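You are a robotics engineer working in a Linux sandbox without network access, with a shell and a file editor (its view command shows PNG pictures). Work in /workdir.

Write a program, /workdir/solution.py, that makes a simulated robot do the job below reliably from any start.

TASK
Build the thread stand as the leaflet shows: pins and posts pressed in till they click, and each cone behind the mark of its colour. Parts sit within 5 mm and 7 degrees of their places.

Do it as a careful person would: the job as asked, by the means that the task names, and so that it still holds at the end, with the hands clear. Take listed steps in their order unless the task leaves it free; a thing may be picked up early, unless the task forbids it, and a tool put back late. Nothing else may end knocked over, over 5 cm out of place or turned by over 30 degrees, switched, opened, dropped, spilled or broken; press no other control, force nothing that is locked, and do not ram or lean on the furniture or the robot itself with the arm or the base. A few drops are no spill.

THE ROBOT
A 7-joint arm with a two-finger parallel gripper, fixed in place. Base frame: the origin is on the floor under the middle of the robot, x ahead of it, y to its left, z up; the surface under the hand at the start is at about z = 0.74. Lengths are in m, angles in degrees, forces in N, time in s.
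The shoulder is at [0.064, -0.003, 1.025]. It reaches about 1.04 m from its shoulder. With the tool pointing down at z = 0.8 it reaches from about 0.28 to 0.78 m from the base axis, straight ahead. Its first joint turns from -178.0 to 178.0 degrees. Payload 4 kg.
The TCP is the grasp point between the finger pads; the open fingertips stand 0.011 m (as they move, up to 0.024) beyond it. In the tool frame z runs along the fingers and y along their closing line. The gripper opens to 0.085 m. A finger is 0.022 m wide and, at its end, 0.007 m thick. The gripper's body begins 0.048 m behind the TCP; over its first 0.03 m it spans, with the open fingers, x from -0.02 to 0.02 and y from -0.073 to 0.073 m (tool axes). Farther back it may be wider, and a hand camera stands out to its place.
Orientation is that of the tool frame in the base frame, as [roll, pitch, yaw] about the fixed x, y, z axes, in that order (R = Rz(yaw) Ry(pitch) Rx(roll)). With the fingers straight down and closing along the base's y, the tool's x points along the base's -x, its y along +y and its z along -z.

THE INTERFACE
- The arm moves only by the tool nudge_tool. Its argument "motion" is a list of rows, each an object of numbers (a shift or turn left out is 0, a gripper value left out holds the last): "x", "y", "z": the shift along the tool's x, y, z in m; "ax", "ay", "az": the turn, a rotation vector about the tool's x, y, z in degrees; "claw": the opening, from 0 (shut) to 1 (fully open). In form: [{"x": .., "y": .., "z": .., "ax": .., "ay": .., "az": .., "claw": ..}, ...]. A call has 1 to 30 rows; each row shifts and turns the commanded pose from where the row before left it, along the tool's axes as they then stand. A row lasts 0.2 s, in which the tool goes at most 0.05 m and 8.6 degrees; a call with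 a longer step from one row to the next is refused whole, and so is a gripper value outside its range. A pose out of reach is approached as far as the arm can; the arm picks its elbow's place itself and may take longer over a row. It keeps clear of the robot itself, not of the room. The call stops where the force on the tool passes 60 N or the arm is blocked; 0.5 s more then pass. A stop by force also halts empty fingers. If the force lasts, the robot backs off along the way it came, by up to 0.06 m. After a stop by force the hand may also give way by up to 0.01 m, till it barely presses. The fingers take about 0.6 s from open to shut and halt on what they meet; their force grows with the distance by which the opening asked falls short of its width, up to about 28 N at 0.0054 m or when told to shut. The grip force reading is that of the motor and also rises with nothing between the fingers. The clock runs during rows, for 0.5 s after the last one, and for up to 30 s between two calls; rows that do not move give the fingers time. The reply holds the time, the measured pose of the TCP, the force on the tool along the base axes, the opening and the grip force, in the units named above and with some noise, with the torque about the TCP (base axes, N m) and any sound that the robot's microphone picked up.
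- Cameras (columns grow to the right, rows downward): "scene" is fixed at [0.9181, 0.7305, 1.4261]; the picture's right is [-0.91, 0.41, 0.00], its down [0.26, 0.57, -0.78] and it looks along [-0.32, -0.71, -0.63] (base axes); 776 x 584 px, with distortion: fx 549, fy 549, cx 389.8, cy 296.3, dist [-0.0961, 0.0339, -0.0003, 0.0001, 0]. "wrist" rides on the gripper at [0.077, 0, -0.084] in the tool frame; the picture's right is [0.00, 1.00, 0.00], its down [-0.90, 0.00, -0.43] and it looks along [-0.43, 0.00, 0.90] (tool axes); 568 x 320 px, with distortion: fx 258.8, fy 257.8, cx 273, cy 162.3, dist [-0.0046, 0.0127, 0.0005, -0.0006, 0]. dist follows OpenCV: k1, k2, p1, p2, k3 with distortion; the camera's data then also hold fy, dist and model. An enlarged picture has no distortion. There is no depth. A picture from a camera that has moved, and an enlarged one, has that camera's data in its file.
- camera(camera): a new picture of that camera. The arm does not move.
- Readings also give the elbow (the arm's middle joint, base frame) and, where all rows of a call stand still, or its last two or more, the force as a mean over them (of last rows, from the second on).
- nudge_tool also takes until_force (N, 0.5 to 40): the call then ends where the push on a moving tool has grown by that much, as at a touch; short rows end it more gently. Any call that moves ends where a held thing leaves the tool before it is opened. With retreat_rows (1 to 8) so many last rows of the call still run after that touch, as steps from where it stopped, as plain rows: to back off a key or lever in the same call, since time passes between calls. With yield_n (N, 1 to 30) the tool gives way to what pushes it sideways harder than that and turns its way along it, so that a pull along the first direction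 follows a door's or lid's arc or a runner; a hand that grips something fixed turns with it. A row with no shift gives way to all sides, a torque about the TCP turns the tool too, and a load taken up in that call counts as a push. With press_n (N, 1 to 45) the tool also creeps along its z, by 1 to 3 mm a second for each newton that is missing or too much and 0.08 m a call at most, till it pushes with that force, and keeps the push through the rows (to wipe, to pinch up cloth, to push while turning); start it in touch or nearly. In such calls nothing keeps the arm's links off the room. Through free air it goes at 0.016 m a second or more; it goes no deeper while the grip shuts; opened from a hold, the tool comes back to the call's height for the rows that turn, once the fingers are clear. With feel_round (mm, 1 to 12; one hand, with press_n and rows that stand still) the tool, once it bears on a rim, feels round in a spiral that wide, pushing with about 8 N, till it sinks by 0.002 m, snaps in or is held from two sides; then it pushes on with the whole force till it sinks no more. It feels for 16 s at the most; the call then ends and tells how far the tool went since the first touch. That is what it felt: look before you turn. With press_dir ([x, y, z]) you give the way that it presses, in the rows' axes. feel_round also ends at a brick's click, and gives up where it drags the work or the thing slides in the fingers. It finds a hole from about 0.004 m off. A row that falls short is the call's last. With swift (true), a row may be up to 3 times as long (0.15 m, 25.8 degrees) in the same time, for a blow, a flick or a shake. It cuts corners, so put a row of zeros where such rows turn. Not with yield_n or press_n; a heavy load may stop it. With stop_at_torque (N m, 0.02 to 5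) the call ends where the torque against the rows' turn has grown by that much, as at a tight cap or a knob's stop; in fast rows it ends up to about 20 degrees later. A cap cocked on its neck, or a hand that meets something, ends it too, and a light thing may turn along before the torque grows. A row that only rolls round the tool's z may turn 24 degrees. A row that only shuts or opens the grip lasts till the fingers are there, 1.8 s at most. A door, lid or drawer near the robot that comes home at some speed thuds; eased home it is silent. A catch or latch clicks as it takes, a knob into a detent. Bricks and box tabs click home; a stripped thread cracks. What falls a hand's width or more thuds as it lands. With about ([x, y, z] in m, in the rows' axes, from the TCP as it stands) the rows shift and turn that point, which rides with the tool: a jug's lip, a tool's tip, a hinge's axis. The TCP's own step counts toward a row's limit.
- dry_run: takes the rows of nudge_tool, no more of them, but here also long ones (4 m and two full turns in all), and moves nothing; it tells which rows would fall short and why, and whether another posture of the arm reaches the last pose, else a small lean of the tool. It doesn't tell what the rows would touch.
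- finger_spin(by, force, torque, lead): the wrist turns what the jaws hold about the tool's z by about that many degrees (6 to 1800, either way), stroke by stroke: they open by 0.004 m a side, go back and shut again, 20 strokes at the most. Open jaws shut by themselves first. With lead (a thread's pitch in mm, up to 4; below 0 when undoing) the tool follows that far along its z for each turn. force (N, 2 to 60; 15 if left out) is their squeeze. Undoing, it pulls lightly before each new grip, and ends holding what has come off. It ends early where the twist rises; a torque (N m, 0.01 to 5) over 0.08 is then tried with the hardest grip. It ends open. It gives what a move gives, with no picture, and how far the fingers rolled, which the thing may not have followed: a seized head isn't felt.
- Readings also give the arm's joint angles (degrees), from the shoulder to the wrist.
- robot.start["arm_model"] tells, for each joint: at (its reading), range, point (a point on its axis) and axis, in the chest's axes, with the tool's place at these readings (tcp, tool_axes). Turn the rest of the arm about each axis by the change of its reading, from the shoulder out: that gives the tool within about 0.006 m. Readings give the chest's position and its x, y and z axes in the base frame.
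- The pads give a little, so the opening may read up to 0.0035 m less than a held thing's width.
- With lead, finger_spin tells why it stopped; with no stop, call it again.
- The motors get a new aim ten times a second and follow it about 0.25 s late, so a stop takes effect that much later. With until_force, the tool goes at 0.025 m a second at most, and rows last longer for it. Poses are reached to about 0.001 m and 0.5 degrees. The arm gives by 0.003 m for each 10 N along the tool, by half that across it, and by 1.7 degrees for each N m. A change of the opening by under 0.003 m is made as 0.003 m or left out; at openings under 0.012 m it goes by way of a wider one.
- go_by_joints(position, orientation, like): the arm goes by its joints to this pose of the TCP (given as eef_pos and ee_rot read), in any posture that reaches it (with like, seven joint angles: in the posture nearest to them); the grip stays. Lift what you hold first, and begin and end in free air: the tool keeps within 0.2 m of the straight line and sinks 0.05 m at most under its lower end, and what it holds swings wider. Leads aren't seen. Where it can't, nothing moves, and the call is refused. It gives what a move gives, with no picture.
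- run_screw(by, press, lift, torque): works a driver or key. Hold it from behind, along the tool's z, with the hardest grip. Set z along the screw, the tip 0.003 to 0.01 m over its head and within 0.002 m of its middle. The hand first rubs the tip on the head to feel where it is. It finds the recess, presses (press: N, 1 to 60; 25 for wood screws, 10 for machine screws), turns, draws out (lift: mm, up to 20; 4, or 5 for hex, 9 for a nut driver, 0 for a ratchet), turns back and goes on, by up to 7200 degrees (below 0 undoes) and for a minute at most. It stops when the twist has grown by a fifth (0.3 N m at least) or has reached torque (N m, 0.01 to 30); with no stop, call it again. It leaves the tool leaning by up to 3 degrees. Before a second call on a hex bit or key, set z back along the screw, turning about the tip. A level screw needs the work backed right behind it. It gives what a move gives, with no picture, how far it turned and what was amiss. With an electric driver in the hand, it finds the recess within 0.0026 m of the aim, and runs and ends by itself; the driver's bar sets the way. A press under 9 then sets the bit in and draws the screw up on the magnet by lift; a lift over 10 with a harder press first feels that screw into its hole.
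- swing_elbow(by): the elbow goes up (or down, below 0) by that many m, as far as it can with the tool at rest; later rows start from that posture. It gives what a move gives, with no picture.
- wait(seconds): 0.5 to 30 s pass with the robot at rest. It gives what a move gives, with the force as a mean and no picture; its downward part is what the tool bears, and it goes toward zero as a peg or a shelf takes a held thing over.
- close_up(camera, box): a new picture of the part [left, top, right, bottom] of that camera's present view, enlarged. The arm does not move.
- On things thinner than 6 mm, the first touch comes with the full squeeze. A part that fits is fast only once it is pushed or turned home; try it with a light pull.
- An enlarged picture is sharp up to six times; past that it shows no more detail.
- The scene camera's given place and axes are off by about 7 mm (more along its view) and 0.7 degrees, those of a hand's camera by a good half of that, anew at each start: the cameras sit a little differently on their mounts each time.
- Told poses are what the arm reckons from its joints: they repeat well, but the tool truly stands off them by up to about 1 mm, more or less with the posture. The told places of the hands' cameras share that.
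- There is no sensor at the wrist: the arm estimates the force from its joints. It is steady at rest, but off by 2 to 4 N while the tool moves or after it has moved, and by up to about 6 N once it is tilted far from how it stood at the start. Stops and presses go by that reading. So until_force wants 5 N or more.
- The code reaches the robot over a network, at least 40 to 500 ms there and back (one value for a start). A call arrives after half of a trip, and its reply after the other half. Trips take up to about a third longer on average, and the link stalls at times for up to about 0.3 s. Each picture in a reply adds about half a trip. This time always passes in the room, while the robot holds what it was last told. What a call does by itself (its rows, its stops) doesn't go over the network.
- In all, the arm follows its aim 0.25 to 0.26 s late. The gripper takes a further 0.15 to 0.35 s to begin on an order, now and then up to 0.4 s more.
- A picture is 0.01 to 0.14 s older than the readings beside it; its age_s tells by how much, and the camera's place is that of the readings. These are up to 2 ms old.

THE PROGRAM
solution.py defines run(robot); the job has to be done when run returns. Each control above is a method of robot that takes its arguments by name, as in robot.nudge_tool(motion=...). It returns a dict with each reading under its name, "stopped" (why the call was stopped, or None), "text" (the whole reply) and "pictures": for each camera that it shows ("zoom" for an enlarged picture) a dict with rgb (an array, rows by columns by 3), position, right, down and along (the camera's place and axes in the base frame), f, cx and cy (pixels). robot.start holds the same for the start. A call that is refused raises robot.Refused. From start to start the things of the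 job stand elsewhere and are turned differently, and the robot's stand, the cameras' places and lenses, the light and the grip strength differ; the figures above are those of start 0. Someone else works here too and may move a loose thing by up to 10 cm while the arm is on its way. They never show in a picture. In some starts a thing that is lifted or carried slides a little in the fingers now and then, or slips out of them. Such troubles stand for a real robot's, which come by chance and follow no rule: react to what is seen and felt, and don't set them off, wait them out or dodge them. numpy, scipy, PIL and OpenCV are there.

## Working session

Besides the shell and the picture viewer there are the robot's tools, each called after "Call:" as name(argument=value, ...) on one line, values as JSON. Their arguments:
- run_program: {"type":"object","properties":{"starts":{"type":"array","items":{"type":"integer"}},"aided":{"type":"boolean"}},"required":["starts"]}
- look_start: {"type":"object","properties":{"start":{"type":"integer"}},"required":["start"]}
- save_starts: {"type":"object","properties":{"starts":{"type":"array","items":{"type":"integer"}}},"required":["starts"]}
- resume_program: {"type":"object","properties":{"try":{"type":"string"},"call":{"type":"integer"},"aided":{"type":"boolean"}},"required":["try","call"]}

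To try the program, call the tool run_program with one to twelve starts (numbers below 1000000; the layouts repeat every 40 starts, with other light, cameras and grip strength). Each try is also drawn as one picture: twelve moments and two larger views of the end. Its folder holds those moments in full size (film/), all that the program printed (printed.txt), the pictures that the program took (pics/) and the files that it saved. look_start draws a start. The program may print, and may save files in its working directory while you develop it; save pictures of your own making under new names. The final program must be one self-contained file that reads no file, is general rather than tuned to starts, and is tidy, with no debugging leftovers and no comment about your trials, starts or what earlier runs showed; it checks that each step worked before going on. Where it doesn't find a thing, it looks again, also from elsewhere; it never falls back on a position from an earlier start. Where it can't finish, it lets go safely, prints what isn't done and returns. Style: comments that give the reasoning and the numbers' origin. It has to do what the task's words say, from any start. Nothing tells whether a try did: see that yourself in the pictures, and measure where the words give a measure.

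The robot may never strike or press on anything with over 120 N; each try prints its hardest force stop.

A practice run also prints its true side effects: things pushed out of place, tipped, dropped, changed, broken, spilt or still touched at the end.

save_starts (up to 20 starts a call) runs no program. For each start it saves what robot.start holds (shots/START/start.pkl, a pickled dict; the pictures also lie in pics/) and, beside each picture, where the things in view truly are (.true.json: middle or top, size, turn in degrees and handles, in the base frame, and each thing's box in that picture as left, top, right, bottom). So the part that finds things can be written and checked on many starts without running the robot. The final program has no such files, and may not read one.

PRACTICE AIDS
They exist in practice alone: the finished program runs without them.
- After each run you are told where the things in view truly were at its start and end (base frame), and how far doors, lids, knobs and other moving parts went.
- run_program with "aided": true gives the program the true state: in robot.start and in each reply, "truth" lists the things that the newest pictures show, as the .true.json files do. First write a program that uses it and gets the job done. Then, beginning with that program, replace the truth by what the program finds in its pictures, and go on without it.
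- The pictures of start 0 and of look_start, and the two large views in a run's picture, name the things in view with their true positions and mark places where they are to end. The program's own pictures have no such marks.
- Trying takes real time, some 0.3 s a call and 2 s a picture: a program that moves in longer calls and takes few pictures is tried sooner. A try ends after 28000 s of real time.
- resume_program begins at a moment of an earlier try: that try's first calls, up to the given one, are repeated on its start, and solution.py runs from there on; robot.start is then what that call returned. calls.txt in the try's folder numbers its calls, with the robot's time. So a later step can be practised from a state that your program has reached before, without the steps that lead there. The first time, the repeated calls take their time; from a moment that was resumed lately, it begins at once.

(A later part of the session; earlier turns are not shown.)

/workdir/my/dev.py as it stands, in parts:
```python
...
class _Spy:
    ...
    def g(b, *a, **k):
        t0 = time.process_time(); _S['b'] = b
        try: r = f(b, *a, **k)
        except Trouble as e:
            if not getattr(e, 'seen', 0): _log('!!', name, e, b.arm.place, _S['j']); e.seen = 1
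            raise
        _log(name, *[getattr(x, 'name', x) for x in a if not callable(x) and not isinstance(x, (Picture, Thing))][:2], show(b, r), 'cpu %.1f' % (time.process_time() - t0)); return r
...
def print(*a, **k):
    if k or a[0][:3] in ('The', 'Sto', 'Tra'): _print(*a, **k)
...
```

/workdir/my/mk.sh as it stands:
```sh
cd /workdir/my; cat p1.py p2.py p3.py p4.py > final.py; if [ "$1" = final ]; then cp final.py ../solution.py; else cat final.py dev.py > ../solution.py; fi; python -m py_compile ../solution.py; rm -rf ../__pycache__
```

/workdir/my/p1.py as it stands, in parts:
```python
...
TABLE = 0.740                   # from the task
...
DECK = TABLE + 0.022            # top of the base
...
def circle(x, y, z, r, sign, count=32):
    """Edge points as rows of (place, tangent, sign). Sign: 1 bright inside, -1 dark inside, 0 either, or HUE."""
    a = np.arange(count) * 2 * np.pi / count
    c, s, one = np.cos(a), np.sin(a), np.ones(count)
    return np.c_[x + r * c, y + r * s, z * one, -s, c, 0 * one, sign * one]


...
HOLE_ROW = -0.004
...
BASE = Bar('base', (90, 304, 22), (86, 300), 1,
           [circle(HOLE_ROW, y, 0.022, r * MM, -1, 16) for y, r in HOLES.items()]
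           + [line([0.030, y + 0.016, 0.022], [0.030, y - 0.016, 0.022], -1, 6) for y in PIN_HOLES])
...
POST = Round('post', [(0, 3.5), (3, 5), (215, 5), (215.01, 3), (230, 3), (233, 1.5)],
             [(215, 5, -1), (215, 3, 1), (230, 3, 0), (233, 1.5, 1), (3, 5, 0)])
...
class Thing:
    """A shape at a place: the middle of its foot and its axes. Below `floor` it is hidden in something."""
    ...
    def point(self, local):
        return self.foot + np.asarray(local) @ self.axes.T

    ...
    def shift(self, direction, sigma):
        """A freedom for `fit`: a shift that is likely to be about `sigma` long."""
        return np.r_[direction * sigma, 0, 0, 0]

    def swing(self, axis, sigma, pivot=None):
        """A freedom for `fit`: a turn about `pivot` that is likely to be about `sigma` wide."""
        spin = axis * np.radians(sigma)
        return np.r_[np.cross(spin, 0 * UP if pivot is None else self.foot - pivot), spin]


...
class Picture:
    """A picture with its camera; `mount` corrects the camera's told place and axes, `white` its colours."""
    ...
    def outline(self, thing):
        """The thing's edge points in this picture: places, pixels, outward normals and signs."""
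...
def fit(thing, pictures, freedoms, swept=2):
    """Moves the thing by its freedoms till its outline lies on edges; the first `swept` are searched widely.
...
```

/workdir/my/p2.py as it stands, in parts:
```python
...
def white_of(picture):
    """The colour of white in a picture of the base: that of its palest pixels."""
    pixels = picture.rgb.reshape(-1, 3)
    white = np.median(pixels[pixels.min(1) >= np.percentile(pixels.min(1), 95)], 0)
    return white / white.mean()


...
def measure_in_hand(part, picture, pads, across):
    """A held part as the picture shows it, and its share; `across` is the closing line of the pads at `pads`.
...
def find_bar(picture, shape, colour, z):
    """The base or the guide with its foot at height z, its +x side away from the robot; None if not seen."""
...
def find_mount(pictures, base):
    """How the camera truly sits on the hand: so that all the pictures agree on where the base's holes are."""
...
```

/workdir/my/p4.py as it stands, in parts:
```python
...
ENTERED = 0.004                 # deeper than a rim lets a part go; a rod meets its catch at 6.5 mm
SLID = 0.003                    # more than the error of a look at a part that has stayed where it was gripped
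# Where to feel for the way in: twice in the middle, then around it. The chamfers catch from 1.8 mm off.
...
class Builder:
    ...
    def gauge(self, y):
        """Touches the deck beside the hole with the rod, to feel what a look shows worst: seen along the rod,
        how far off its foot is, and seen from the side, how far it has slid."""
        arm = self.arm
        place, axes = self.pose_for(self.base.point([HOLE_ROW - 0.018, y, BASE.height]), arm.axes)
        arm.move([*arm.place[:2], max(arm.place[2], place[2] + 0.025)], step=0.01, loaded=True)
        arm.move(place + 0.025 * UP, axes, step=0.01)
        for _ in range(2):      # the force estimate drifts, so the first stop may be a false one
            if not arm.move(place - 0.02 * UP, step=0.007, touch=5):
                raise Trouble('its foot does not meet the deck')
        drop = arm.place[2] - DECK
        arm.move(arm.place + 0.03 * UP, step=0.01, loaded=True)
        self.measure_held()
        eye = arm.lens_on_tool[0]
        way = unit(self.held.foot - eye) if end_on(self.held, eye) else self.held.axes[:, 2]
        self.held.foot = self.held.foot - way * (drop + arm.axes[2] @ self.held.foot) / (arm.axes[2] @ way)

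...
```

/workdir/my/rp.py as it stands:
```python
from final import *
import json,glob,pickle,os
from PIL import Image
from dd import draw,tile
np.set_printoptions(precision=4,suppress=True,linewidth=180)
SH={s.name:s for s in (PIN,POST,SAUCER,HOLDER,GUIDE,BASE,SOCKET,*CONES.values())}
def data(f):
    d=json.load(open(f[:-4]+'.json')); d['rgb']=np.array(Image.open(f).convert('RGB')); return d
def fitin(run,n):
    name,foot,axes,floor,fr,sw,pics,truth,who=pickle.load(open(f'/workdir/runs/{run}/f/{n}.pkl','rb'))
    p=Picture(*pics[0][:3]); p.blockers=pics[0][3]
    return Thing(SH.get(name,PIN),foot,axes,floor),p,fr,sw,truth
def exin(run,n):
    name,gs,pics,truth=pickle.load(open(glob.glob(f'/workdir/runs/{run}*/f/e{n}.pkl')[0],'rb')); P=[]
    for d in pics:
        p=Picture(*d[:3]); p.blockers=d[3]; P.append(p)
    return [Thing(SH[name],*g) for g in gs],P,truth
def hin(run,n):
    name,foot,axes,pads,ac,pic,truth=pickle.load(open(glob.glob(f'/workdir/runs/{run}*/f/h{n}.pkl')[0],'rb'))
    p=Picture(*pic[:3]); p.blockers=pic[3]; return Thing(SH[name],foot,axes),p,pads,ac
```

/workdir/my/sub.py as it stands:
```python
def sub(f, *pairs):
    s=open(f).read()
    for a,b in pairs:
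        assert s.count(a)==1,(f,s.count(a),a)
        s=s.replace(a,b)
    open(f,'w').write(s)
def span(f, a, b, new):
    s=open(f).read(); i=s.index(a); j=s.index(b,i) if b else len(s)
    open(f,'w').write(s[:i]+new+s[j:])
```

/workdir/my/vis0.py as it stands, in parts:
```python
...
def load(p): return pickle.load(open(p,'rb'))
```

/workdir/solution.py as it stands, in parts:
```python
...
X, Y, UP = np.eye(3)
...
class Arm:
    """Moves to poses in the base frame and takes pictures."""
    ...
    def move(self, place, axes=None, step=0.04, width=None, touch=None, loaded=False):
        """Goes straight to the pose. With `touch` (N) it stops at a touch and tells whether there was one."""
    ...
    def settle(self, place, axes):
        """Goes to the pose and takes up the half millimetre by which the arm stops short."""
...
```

View /workdir/runs/040_start226/film.png

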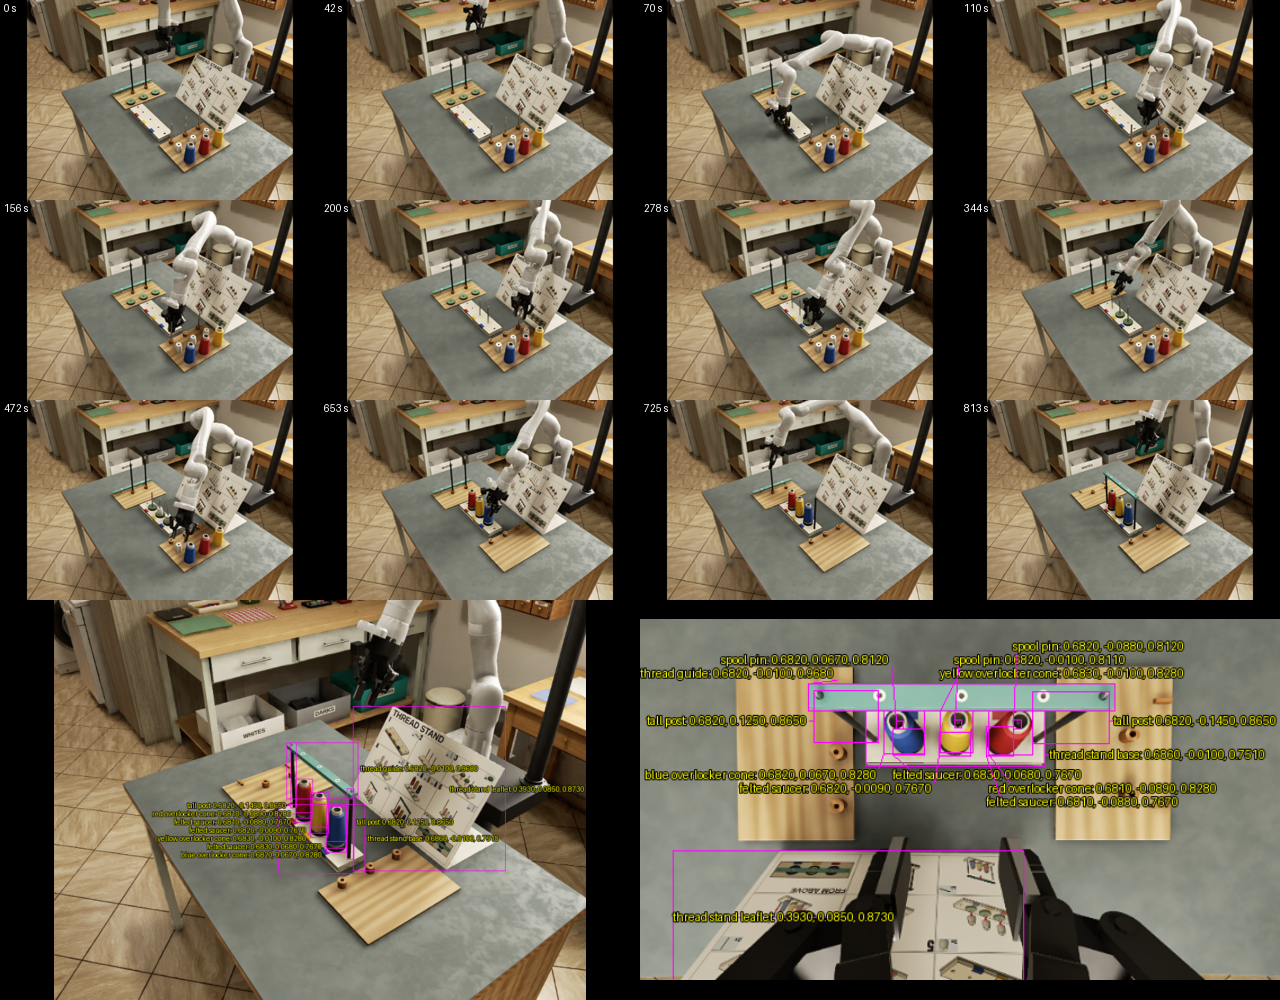

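```bash
cd /workdir/runs/040_start231; ls pics/*.png | awk -F/ '$2>"370"{printf "%s ",substr($2,1,5)}'; echo; sed -n '540,600p' calls.txt | awk '{printf "%s:%s:%s ", $1,$2,substr($4,1,2)}'; python - <<'E'
import glob,cv2,numpy as np
F=sorted(glob.glob('pics/*.png')); n=lambda f:int(f[5:8])
cams=[n(f) for f in F if 'wrist' in f and n(f)>370]; print(cams)
sel=[381,382,383,391,398,417,cams[1],cams[1]+1,cams[1]+2]
I=[]
for k in sel:
    im=cv2.imread([f for f in F if n(f)==k][0]); im=cv2.resize(im,(568,320)); cv2.putText(im,str(k),(5,20),0,.7,(0,255,255),2); I.append(im)
cv2.imwrite('/workdir/my/a.png',np.vstack([np.hstack(I[i:i+3]) for i in (0,3,6)]))
E
```

```text
374_w 375_z 376_z 385_z 389_z 391_z 398_w 399_z 400_z 415_z 418_z 420_z 428_w 429_z 430_z 438_z 445_z 450_z 458_z 465_z 472_z 480_z 487_z 494_z 501_z 509_z 516_z 523_z 530_z 537_z 544_z 551_z 558_z 566_z 573_z 580_z 587_z 594_z 602_z 609_z 616_z 623_z 626_w 627_z 628_z 646_z 649_z 651_z 657_z 660_z 661_z 673_z 
540:797.1:nu 541:798.8:nu 542:798.9:cl 543:801.5:nu 544:802.6:nu 545:803.6:nu 546:804.7:nu 547:806.3:nu 548:808.0:nu 549:808.1:cl 550:810.6:nu 551:811.7:nu 552:812.7:nu 553:813.8:nu 554:815.4:nu 555:817.0:nu 556:817.2:cl 557:819.7:nu 558:820.8:nu 559:821.8:nu 560:822.9:nu 561:824.4:nu 562:826.0:nu 563:826.2:cl 564:828.9:nu 565:830.0:nu 566:831.0:nu 567:832.1:nu 568:833.7:nu 569:835.4:nu 570:835.5:cl 571:839.1:nu 572:840.1:nu 573:840.3:ca 574:840.6:cl 575:840.9:cl 576:844.2:nu 577:845.5:nu 578:846.5:nu 579:847.6:nu 580:848.6:nu 581:850.9:nu 582:851.9:nu 583:853.0:nu 584:854.0:nu 585:855.1:nu 586:856.2:nu 587:857.2:nu 588:858.9:nu 589:861.5:nu 590:862.5:nu 591:863.8:nu 592:864.0:cl 593:867.1:nu 594:868.9:nu 595:869.0:cl 596:870.3:nu 597:870.5:cl 598:874.2:nu 599:875.7:nu 600:877.6:nu [374, 398, 428, 626]Traceback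 (most recent call last):
  File "<stdin>", line 7, in <module>
IndexError: list index out of range
```

View /workdir/my/a.png

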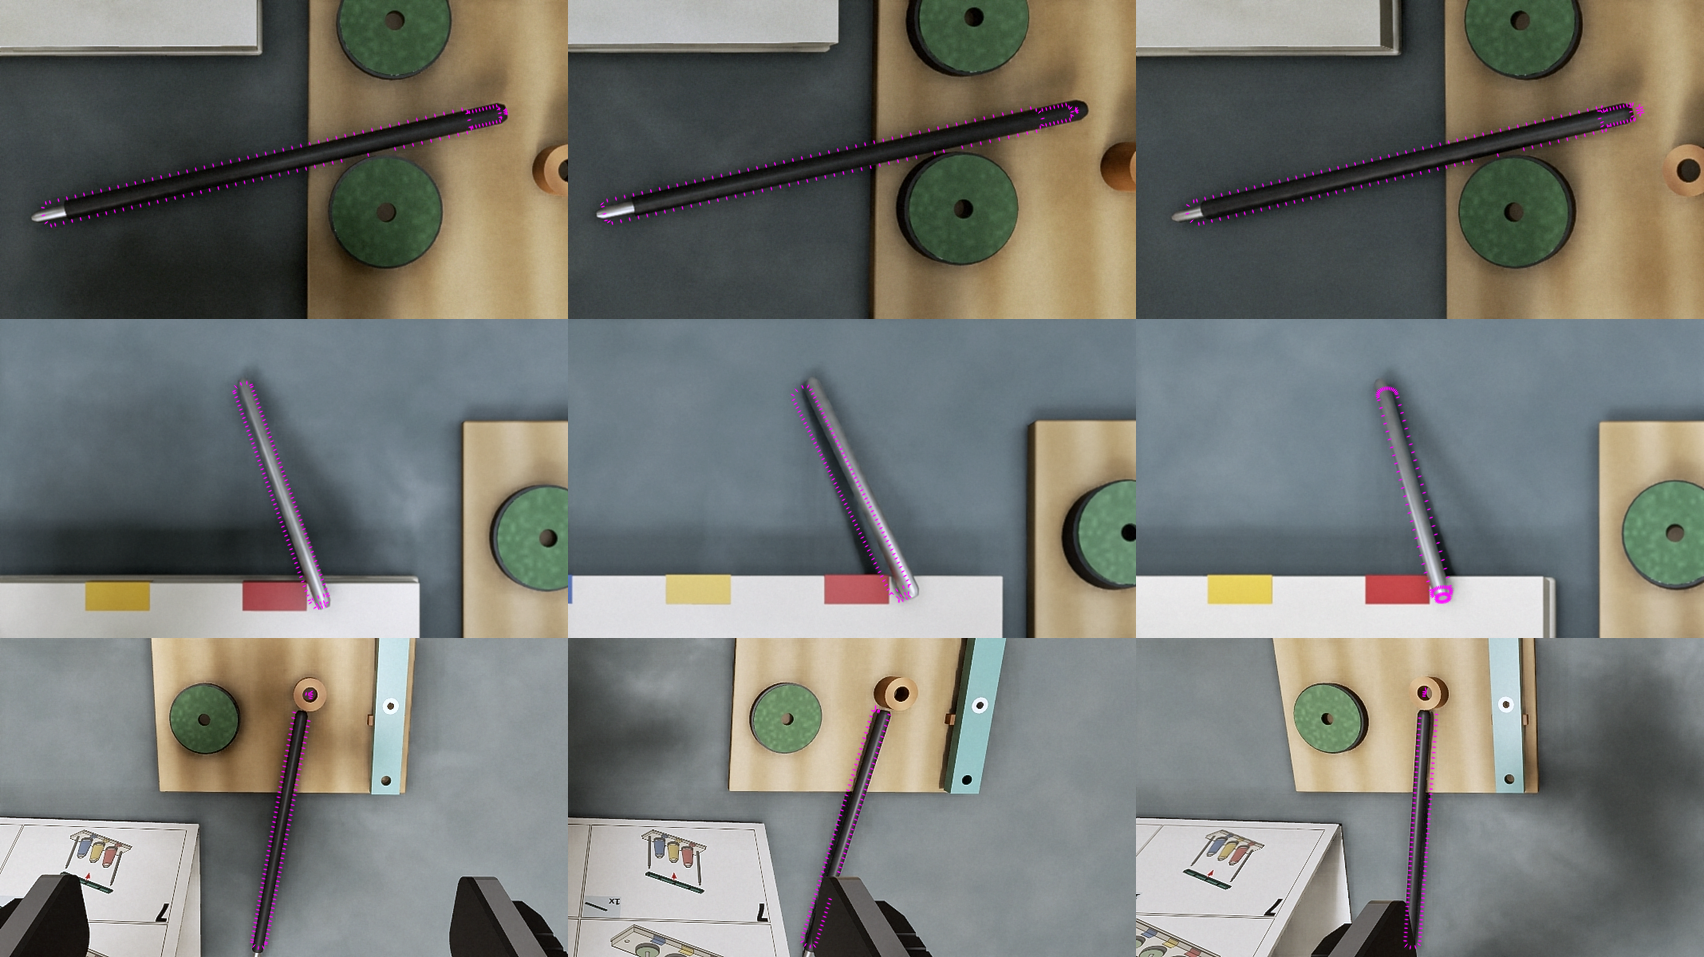

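```bash
cd /workdir/runs/040_start231; python - <<'E'
import glob,cv2,numpy as np,json
F=sorted(glob.glob('pics/*.png')); n=lambda f:int(f[5:8])
sel=[428,429,430,438,487,623,626,627,628]
I=[]
for k in sel:
    f=[f for f in F if n(f)==k][0]; im=cv2.imread(f); im=cv2.resize(im,(568,320)); cv2.putText(im,str(k),(5,20),0,.7,(0,255,255),2); I.append(im)
    d=json.load(open(f[:-4]+'.json')); print(k,d['position'],d['along'])
cv2.imwrite('/workdir/my/b.png',np.vstack([np.hstack(I[i:i+3]) for i in (0,3,6)]))
E
```

```text
428 [0.7058, -0.1452, 1.1062] [-0.0859, 0.0009, -0.9963]
429 [0.7057, -0.1452, 1.1063] [-0.0861, 0.001, -0.9963]
430 [0.7057, -0.1452, 1.1063] [-0.0862, 0.0009, -0.9963]
438 [0.7254, -0.147, 1.0872] [-0.0901, 0.0036, -0.9959]
487 [0.7237, -0.1444, 1.0873] [-0.0619, 0.0054, -0.9981]
623 [0.704, -0.1511, 1.0912] [0.1057, 0.0063, -0.9944]
626 [0.6796, -0.148, 1.1098] [0.1045, 0.007, -0.9945]
627 [0.6797, -0.1479, 1.1097] [0.1045, 0.0071, -0.9945]
628 [0.6797, -0.1479, 1.1097] [0.1044, 0.0072, -0.9945]
```

View /workdir/my/b.png

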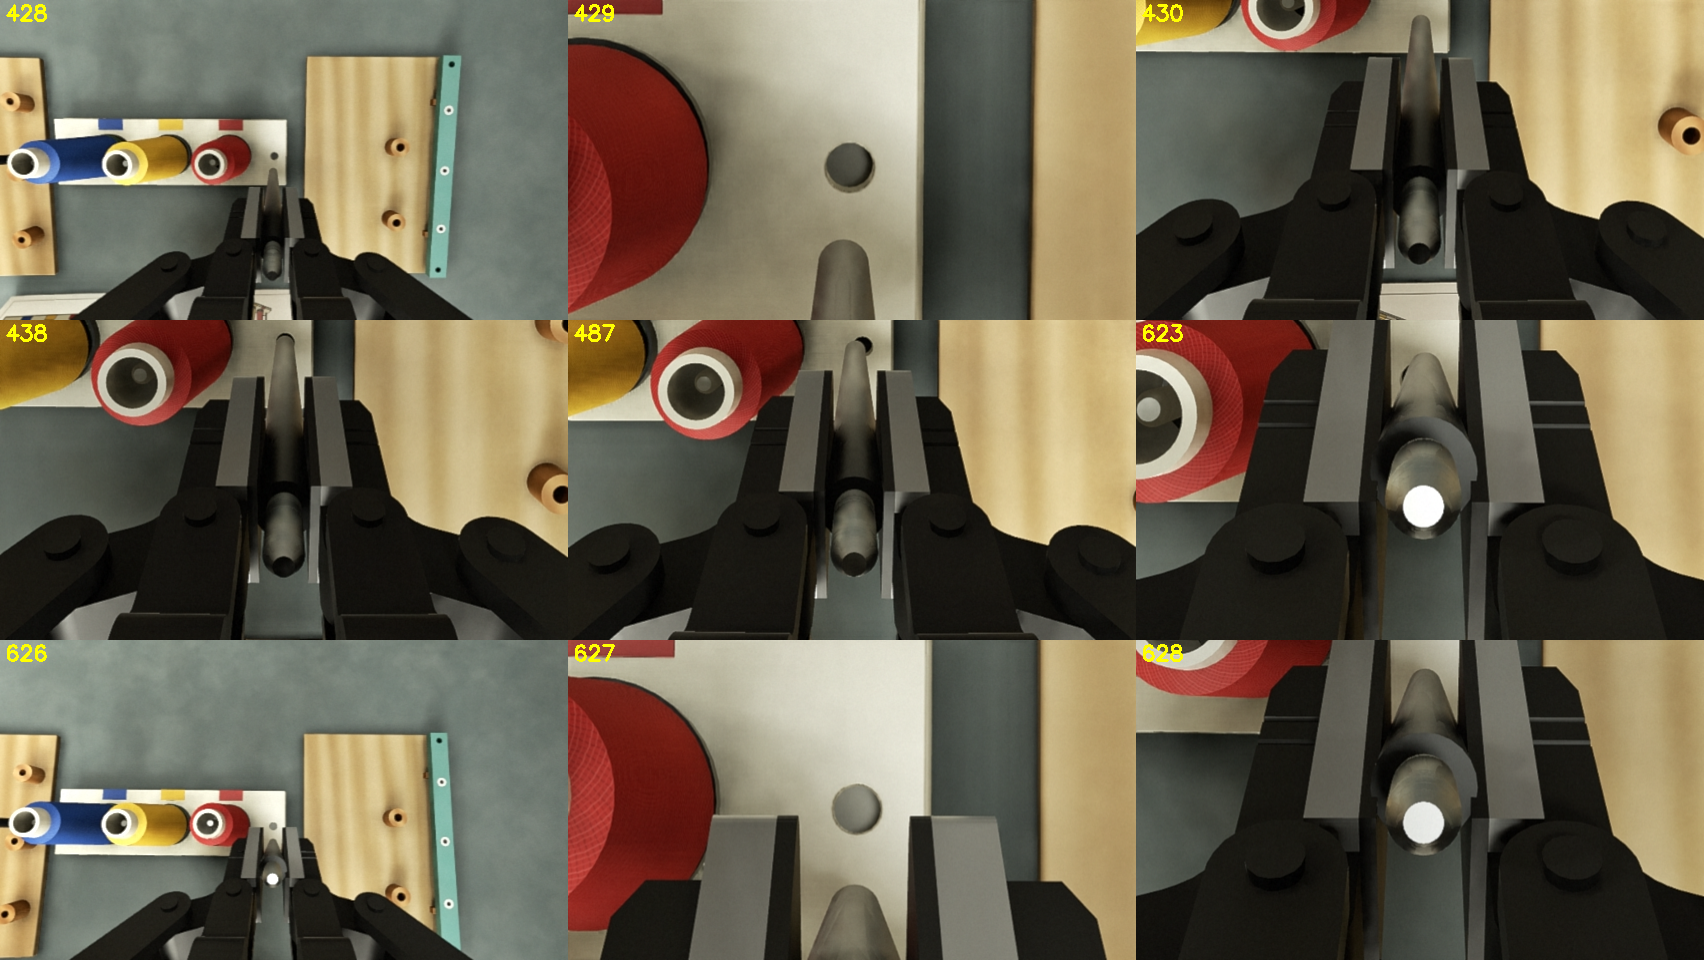

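```bash
cd /workdir/my; cat > xp6.py <<'E'

def run(robot):
    arm = Arm(robot)
    def show(n, r):
        T = [(t['centre'], t['tilt']) for t in r.get('truth', []) if 'post' in t['name'] and t['centre'][1] < 0]
        print(n, r['t'], r['eef_pos'], r['contact_force'], (r['stopped'] or '')[:150], T)
    show('start', robot.start); print(robot.start['joint angles'])
    c = arm.call
    def call(k, **a):
        r = c(k, **a)
        if k == 'nudge_tool': show(a.get('until_force'), r)
        return r
    arm.call = call
    p = arm.place
    for t in (6, 6, 6):
        arm.move(arm.aim[0] - 0.03 * UP, step=0.007, touch=t)
        if arm.place[2] < p[2] - 0.01: break
    arm.move(arm.place + 0.016 * UP, step=0.007, loaded=True)
    arm.settle(p, arm.axes)
    arm.move(arm.aim[0] - 0.03 * UP, step=0.007, touch=6)
E
sh mk.sh final; cat xp6.py >> ../solution.py
```

```text
(no output)
```

Call:
resume_program(try="040_start231", call=388, aided=true)

```text
start 231: the program ran to its end; ended at 604 s after 6 calls; force stops 0; side effects: ts post0 is still touched; picture: runs/041_start231/film.png
truly, at the start (base frame, m): thread stand base middle [0.75, -0.01, 0.751], turned 90.0 degrees; felted saucer middle [0.755, -0.228, 0.753], turned 90.0 degrees; cone holder middle [0.75, 0.247, 0.768], turned 90.0 degrees; red overlocker cone middle [0.66, 0.327, 0.803], turned 90.0 degrees; felted saucer middle [0.665, -0.228, 0.753], turned 90.0 degrees; cone holder middle [0.66, 0.247, 0.768], turned 90.0 degrees; yellow overlocker cone middle [0.57, 0.327, 0.803], turned 90.0 degrees; felted saucer middle [0.575, -0.227, 0.753], turned 90.0 degrees; cone holder middle [0.57, 0.247, 0.768], turned 90.0 degrees; blue overlocker cone middle [0.75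, 0.327, 0.803], turned 90.0 degrees; thread guide middle [0.665, -0.368, 0.761], turned 180.0 degrees; spool pin middle [0.75, 0.187, 0.81], turned 90.0 degrees; spool pin middle [0.66, 0.187, 0.81], turned 90.0 degrees; spool pin middle [0.57, 0.187, 0.81], turned 90.0 degrees; tall post middle [0.695, -0.308, 0.864], turned 90.0 degrees; tall post middle [0.595, -0.307, 0.864], turned 90.0 degrees
truly, at the end (base frame, m): thread stand base middle [0.686, -0.011, 0.751], turned 90.0 degrees; felted saucer middle [0.683, 0.067, 0.767], turned 105.0 degrees; red overlocker cone middle [0.683, -0.09, 0.828], turned 60.0 degrees; felted saucer middle [0.683, -0.011, 0.767], turned 105.0 degrees; yellow overlocker cone middle [0.682, -0.012, 0.828], turned 50.0 degrees; felted saucer middle [0.683, -0.088, 0.767], turned 140.0 degrees; blue overlocker cone middle [0.683, 0.066, 0.828], turned 49.0 degrees; thread guide middle [0.665, -0.368, 0.761], turned 180.0 degrees; spool pin middle [0.682, -0.012, 0.811], turned 75.0 degrees; spool pin middle [0.683, -0.089, 0.811], turned 75.0 degrees; tall post middle [0.683, -0.146, 0.866], turned 120.0 degrees; tall post middle [0.682, 0.124, 0.865], turned 120.0 degrees; post board middle [0.665, -0.288, 0.754], turned 90.0 degrees; thread stand leaflet middle [0.387, 0.015, 0.873], turned 91.0 degrees
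start 595.5 [0.6834, -0.1465, 0.9705] [-0.5, 0.2, -0.5]  [([0.684, -0.146, 0.884], 0)]
[-38.8, 42.2, -44.2, 74.2, 31.2, 54.6, -6.2]
6 597.4 [0.6836, -0.1461, 0.9637] [-1.8, -1.3, -0.4] stopped in row 5: the force on the tool changed by as much as was asked; the commanded pose now lies on the row's line, as far along as the tool got [([0.684, -0.146, 0.878], 0)]
6 599.3 [0.6838, -0.1465, 0.9518] [-1.2, -0.8, 0.3] stopped in row 6: the force on the tool changed by as much as was asked; the commanded pose now lies on the row's line, as far along as the tool got [([0.684, -0.146, 0.866], 1)]
None 600.9 [0.6829, -0.1468, 0.968] [0.2, 0.0, -1.6]  [([0.683, -0.146, 0.882], 0)]
None 602.0 [0.6832, -0.1466, 0.9703] [-0.9, -0.2, -1.0]  [([0.683, -0.146, 0.884], 0)]
6 604.1 [0.6827, -0.1464, 0.952] [-2.0, -0.3, 1.1] stopped in row 7: the force on the tool changed by as much as was asked; the commanded pose now lies on the row's line, as far along as the tool got [([0.683, -0.146, 0.866], 0)]
```

```bash
cd /workdir/runs/040_start231; python - <<'E'
import glob,cv2,numpy as np,json
F=sorted(glob.glob('pics/*.png')); n=lambda f:int(f[5:8])
I=[]
for j,f in enumerate([f for f in F if 438<=n(f)<=560][:18]):
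    im=cv2.imread(f); d=json.load(open(f[:-4]+'.json')); s=im.shape[1]/568
    c=im[0:int(60*s),int(250*s):int(320*s)]; c=cv2.resize(c,(280,240),interpolation=cv2.INTER_CUBIC); c=cv2.convertScaleAbs(c,alpha=1.8)
    cv2.putText(c,'%d (%d)'%(j,n(f)),(5,230),0,.6,(0,255,255),2); I.append(c); print(j,d['position'],d['along'])
cv2.imwrite('/workdir/my/b.png',np.vstack([np.hstack(I[i:i+6]) for i in (0,6,12)]))
E
```

```text
0 [0.7254, -0.147, 1.0872] [-0.0901, 0.0036, -0.9959]
1 [0.7253, -0.1478, 1.0872] [-0.1004, 0.0018, -0.995]
2 [0.7249, -0.1466, 1.0877] [-0.0818, -0.0014, -0.9967]
3 [0.7233, -0.1448, 1.0873] [-0.0853, 0.0011, -0.9963]
4 [0.7208, -0.1462, 1.0876] [-0.0786, 0.0046, -0.9969]
5 [0.7214, -0.1506, 1.088] [-0.064, 0.0059, -0.998]
6 [0.725, -0.1473, 1.088] [-0.0612, 0.0043, -0.9981]
7 [0.7237, -0.1444, 1.0873] [-0.0619, 0.0054, -0.9981]
8 [0.7201, -0.1428, 1.0882] [-0.0545, -0.0002, -0.9985]
9 [0.7156, -0.1445, 1.0883] [-0.0466, 0.0047, -0.9989]
10 [0.7121, -0.1472, 1.0889] [-0.0331, 0.0025, -0.9995]
11 [0.7141, -0.1495, 1.0884] [-0.0281, 0.0009, -0.9996]
12 [0.7141, -0.1515, 1.0897] [-0.0117, 0.0049, -0.9999]
13 [0.7171, -0.1503, 1.0894] [-0.0113, 0.0051, -0.9999]
14 [0.6944, -0.1476, 1.1041] [0.0071, 0.0019, -1.0]
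15 [0.7164, -0.1478, 1.0902] [0.0162, 0.0037, -0.9999]
16 [0.7164, -0.144, 1.0904] [0.0157, 0.0037, -0.9999]
17 [0.7117, -0.1419, 1.0904] [0.0286, 0.0009, -0.9996]
```

View /workdir/my/b.png

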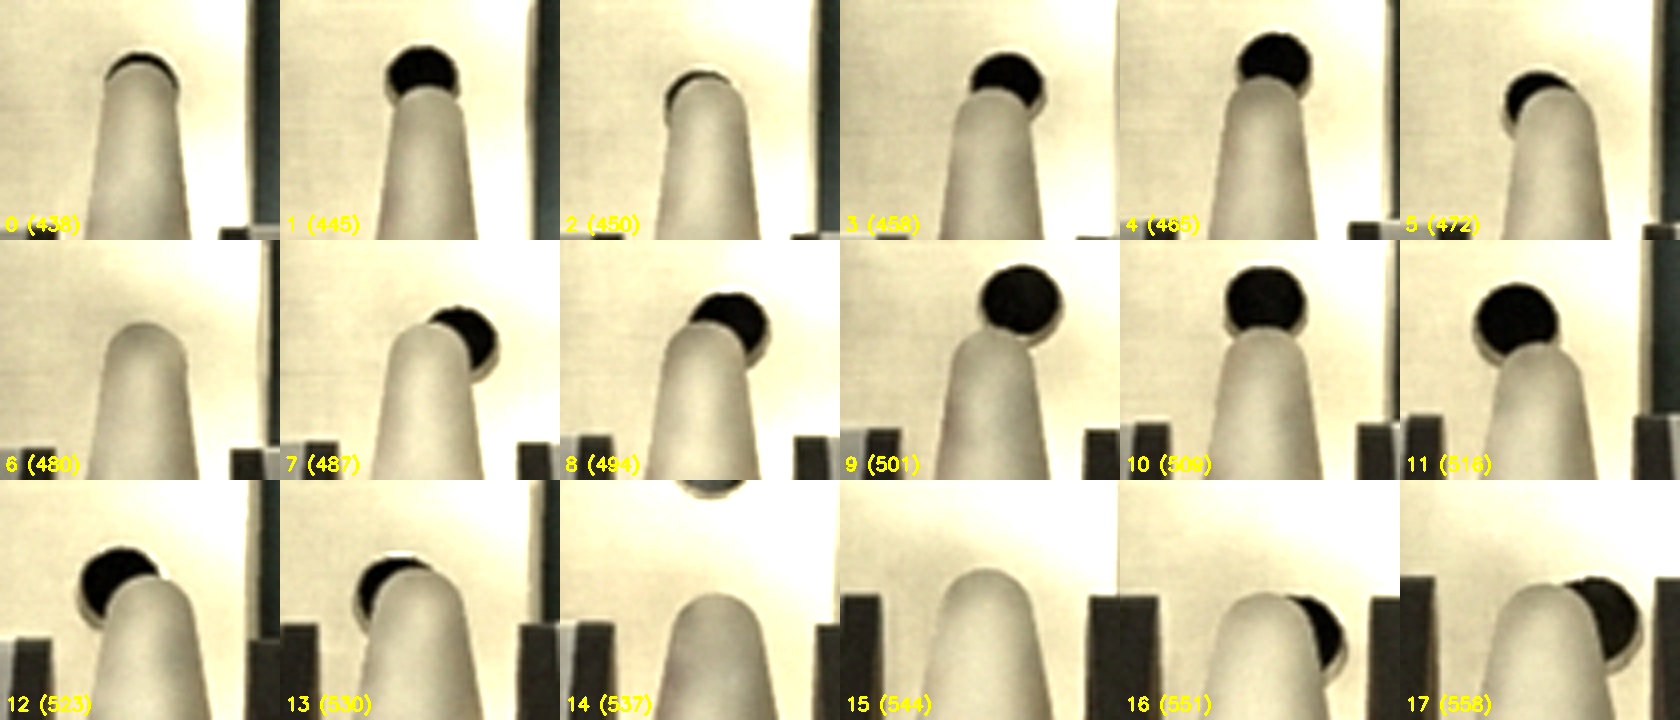

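Call:
resume_program(try="040_start231", call=414, aided=true)

```text
start 231: the program ran to its end; ended at 642 s after 10 calls; force stops 0; side effects: ts post0 is still touched; picture: runs/042_start231/film.png
truly, at the start (base frame, m): thread stand base middle [0.75, -0.01, 0.751], turned 90.0 degrees; felted saucer middle [0.755, -0.228, 0.753], turned 90.0 degrees; cone holder middle [0.75, 0.247, 0.768], turned 90.0 degrees; red overlocker cone middle [0.66, 0.327, 0.803], turned 90.0 degrees; felted saucer middle [0.665, -0.228, 0.753], turned 90.0 degrees; cone holder middle [0.66, 0.247, 0.768], turned 90.0 degrees; yellow overlocker cone middle [0.57, 0.327, 0.803], turned 90.0 degrees; felted saucer middle [0.575, -0.227, 0.753], turned 90.0 degrees; cone holder middle [0.57, 0.247, 0.768], turned 90.0 degrees; blue overlocker cone middle [0.75, 0.327, 0.803], turned 90.0 degrees; thread guide middle [0.665, -0.368, 0.761], turned 180.0 degrees; spool pin middle [0.75, 0.187, 0.81], turned 90.0 degrees; spool pin middle [0.66, 0.187, 0.81], turned 90.0 degrees; spool pin middle [0.57, 0.187, 0.81], turned 90.0 degrees; tall post middle [0.695, -0.308, 0.864], turned 90.0 degrees; tall post middle [0.595, -0.307, 0.864], turned 90.0 degrees
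truly, at the end (base frame, m): thread stand base middle [0.686, -0.011, 0.751], turned 90.0 degrees; felted saucer middle [0.683, 0.067, 0.767], turned 105.0 degrees; red overlocker cone middle [0.683, -0.09, 0.828], turned 60.0 degrees; felted saucer middle [0.683, -0.011, 0.767], turned 105.0 degrees; yellow overlocker cone middle [0.682, -0.012, 0.828], turned 50.0 degrees; felted saucer middle [0.683, -0.088, 0.767], turned 140.0 degrees; blue overlocker cone middle [0.683, 0.066, 0.828], turned 49.0 degrees; thread guide middle [0.665, -0.368, 0.761], turned 180.0 degrees; spool pin middle [0.682, -0.012, 0.811], turned 75.0 degrees; spool pin middle [0.683, -0.089, 0.811], turned 75.0 degrees; tall post middle [0.68, -0.145, 0.878], turned 120.0 degrees; tall post middle [0.682, 0.124, 0.865], turned 120.0 degrees; post board middle [0.665, -0.288, 0.754], turned 90.0 degrees; thread stand leaflet middle [0.387, 0.015, 0.873], turned 91.0 degrees
start 629.8 [0.68, -0.146, 0.9716] [-0.6, -0.7, -0.6]  [([0.68, -0.145, 0.886], 1), ([0.665, -0.288, 0.754], 0)]
[-38.6, 40.9, -42.4, 75.5, 28.8, 53.0, -4.8]
6 631.6 [0.681, -0.1458, 0.9641] [-0.8, -0.5, -0.4] stopped in row 5: the force on the tool changed by as much as was asked; the commanded pose now lies on the row's line, as far along as the tool got [([0.681, -0.145, 0.878], 1), ([0.665, -0.288, 0.754], 0)]
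6 632.8 [0.6798, -0.146, 0.9643] [0.1, 0.5, 0.1] stopped in row 3: the force on the tool changed by as much as was asked; the commanded pose now lies on the row's line, as far along as the tool got [([0.68, -0.145, 0.878], 1), ([0.665, -0.288, 0.754], 0)]
6 634.1 [0.6802, -0.146, 0.9643] [0.8, -0.4, 0.2] stopped in row 3: the force on the tool changed by as much as was asked; the commanded pose now lies on the row's line, as far along as the tool got [([0.679, -0.145, 0.878], 2), ([0.665, -0.288, 0.754], 0)]
None 635.8 [0.6803, -0.146, 0.9804] [-2.4, -0.3, -1.7]  [([0.679, -0.146, 0.894], 1), ([0.665, -0.288, 0.754], 0)]
None 636.8 [0.6796, -0.1458, 0.9718] [-1.4, -0.4, -0.9]  [([0.679, -0.145, 0.886], 2), ([0.665, -0.288, 0.754], 0)]
None 637.9 [0.6795, -0.1457, 0.972] [-1.3, -0.5, -0.9]  [([0.679, -0.145, 0.886], 2), ([0.665, -0.288, 0.754], 0)]
None 638.9 [0.6803, -0.1465, 0.971] [-2.2, -1.9, -0.5]  [([0.68, -0.146, 0.885], 2), ([0.665, -0.288, 0.754], 0)]
None 640.0 [0.6804, -0.1465, 0.9711] [-2.2, -2.0, -0.3]  [([0.68, -0.146, 0.885], 2), ([0.665, -0.288, 0.754], 0)]
6 641.5 [0.6806, -0.1458, 0.9644] [-1.4, -0.2, -0.5] stopped in row 5: the force on the tool changed by as much as was asked; the commanded pose now lies on the row's line, as far along as the tool got [([0.679, -0.145, 0.878], 2), ([0.665, -0.288, 0.754], 0)]
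```

```bash
cd /workdir/runs; python - <<'E'
import glob,re,collections
C=collections.defaultdict(collections.Counter)
for f in sorted(glob.glob('0[23]*_start*/log.txt')):
    r=int(f[:3])
    if r not in (20,21,22,23,24,36,37,38): continue
    n=0;nm=None;bad=False
    for l in open(f):
        m=re.search(r' held (\w+( cone)?) q',l)
        if ' take ' in l: n=0
        if m: n+=1; nm=m.group(1).split()[-1]
        if re.search(r'c\d+ insert ',l): C[nm][n]+=1
for k in C: print(k,sorted(C[k].items()))
E
cd /workdir/my; sh mk.sh final; cat > d24.py <<'E'
from rp import *
R='/workdir/runs/040_start231/pics/'
# camera frame -> tool pose from the start reading
st=json.load(open(R+'000_wrist.json'))
F=sorted(glob.glob(R+'*.png')); n=lambda f:int(os.path.basename(f)[:3])
P={n(f):f for f in F if 'scene' not in f}
ks=sorted(P)[:9]; print(ks)
white=white_of(Picture(data(P[6]))); pics=[Picture(data(P[k]),white=white) for k in (ks[3],*ks[5:9])]
base=find_bar(pics[0],BASE,'white',TABLE); mount=find_mount(pics,base); print(mount)
p=Picture(data(P[430]),mount,white)
post=Thing(POST,[0.6835-0.019,-0.146,DECK+0.035]); pads=post.point(0.202*UP)
post,q=fit(post,[p],[post.shift(X,.002),post.shift(Y,.002),post.swing(Y,.5,pads),post.shift(UP,.0005)]); print(post.foot,q)
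rel=lambda t,p:(p.axes.T@(t.foot-p.eye),p.axes.T@t.axes); r=rel(post,p); rp_=p.axes.T@(pads-p.eye); I=[]
for k in [k for k in sorted(P) if 438<=k<=472]:
    p=Picture(data(P[k]),mount,white); g=Thing(POST,p.eye+p.axes@r[0],p.axes@r[1])
    s,q=measure_in_hand(g,p,p.eye+p.axes@rp_,p.axes[:,0]); print(k,((s.foot-g.foot)*1e3).round(1),round(q,2))
    if q>.45: r=rel(s,p)
    im=np.clip(p.rgb*1.6,0,255).astype(np.uint8)[:,:,::-1]; sc=im.shape[1]/568; x0=int(250*sc); z=4/sc
    c=cv2.resize(im[:int(60*sc),x0:int(320*sc)],(280,240),interpolation=cv2.INTER_CUBIC)
    for u in p.outline(s)[1]: cv2.circle(c,(int((u[0]-x0+.5)*z),int((u[1]+.5)*z)),1,(255,0,255),-1)
    I.append(c)
cv2.imwrite('b.png',np.hstack(I))
E
python d24.py
```

```text
None [(0, 268)]
pin [(1, 56)]
saucer [(1, 52)]
holder [(1, 51)]
cone [(1, 49)]
post [(1, 32), (2, 2)]
guide [(1, 17)]
[0, 1, 6, 7, 8, 11, 13, 16, 19]
[-0.0013  0.0013  0.005  -0.0012  0.003  -0.005 ]
[ 0.6663 -0.1441  0.7969] 0.5823529411764706
438 [ 0.8 -0.1 -0.4] 0.59
445 [-2.2 -0.1 -0.2] 0.62
450 [ 0.   0.1 -0.2] 0.63
458 [-2.2 -0.  -0.1] 0.64
465 [-0.8  0.   0. ] 0.64
472 [-1.2  0.  -0. ] 0.65
```

View /workdir/my/b.png

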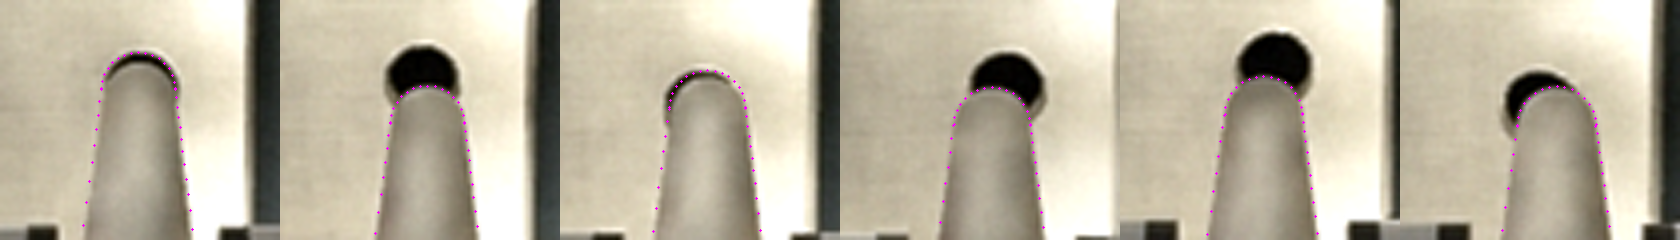

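```bash
cd /workdir/my; cat > ed22.py <<'E'
from sub import sub as _s, span
sub = lambda f,a,b: _s(f,(a,b))
sub('p4.py','''            arm.move(arm.place + 0.016 * UP, step=0.007, loaded=True)
''','''            arm.move(arm.place + 0.016 * UP, step=0.007, loaded=True)
            arm.move(arm.aim[0] - BESIDE * self.base.axes[:, 0])    # over the hole, its rim looks like the rod's foot
''')
sub('p4.py','[HOLE_ROW - 0.018, y, BASE.height]','[HOLE_ROW - BESIDE, y, BASE.height]')
sub('p4.py','''SLID = 0.003 ''','''BESIDE = 0.018                  # this far from its hole, a rod has only plain deck around it
SLID = 0.003 ''')
E
python ed22.py; cat xp2.py xp3.py
```

```text
_DROPS.update(pin=(2,), post=(1,))
_steps = Builder.steps
Builder.steps = lambda b: [s for s in _steps(b) if s[0] in RODS]
_inst = Builder.install
def _install(b, shape, y):
    try: r = _inst(b, shape, y)
    except Trouble as e:
        _log('XX', shape.name, e); r = False
        if b.held: raise
    if not r: _log('XX skipped', shape.name)
    return True
Builder.install = _install

_steps = Builder.steps
Builder.steps = lambda b: [s for s in _steps(b) if s[0] in RODS]
# (unseen extra length, error ahead, persistent error along the sight, error of the hole)
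_CASES = [(0.0095, 0, 0, 0), (0, 0, 0, -0.0035), (0.005, 0.004, 0, 0), (0, 0, 0, 0.0035), (0.0, 0.004, -0.012, 0)]
_mhd = Builder.measure_held; _lu = Builder.line_up; _seen = set()
def _mheld(b):
    r = _mhd(b); s = unit(b.held.foot - b.arm.lens_on_tool[0]); b.held.foot = b.held.foot + s * _CASES[len(b.built)][2]; return r + abs(_CASES[len(b.built)][2])
def _lineup(b, y):
    m, a, h = _lu(b, y); up, ahead, _, hole = _CASES[len(b.built)]
    if y not in _seen: b.held.foot = b.held.foot + b.arm.axes.T @ (up * UP + ahead * X)
    _seen.add(y); return m + hole * Y, a, h
Builder.measure_held = _mheld; Builder.line_up = _lineup
_wrap('press_in', lambda b, r: (r, b.arm.place, b.held.foot))
```

```bash
cd /workdir/my; sed -e 's/^_CASES = .*/_CASES = [(0.0065, 0, 0, 0), (0, 0.003, 0, 0), (0, -0.003, 0, 0), (0, 0.003, 0, 0), (0.0, -0.003, 0, 0)]/' xp3.py > xp7.py; sh mk.sh; python smoke.py; cat xp7.py >> ../solution.py
```

```text
Stopped, because the base was not found. Not in place: everything.
```

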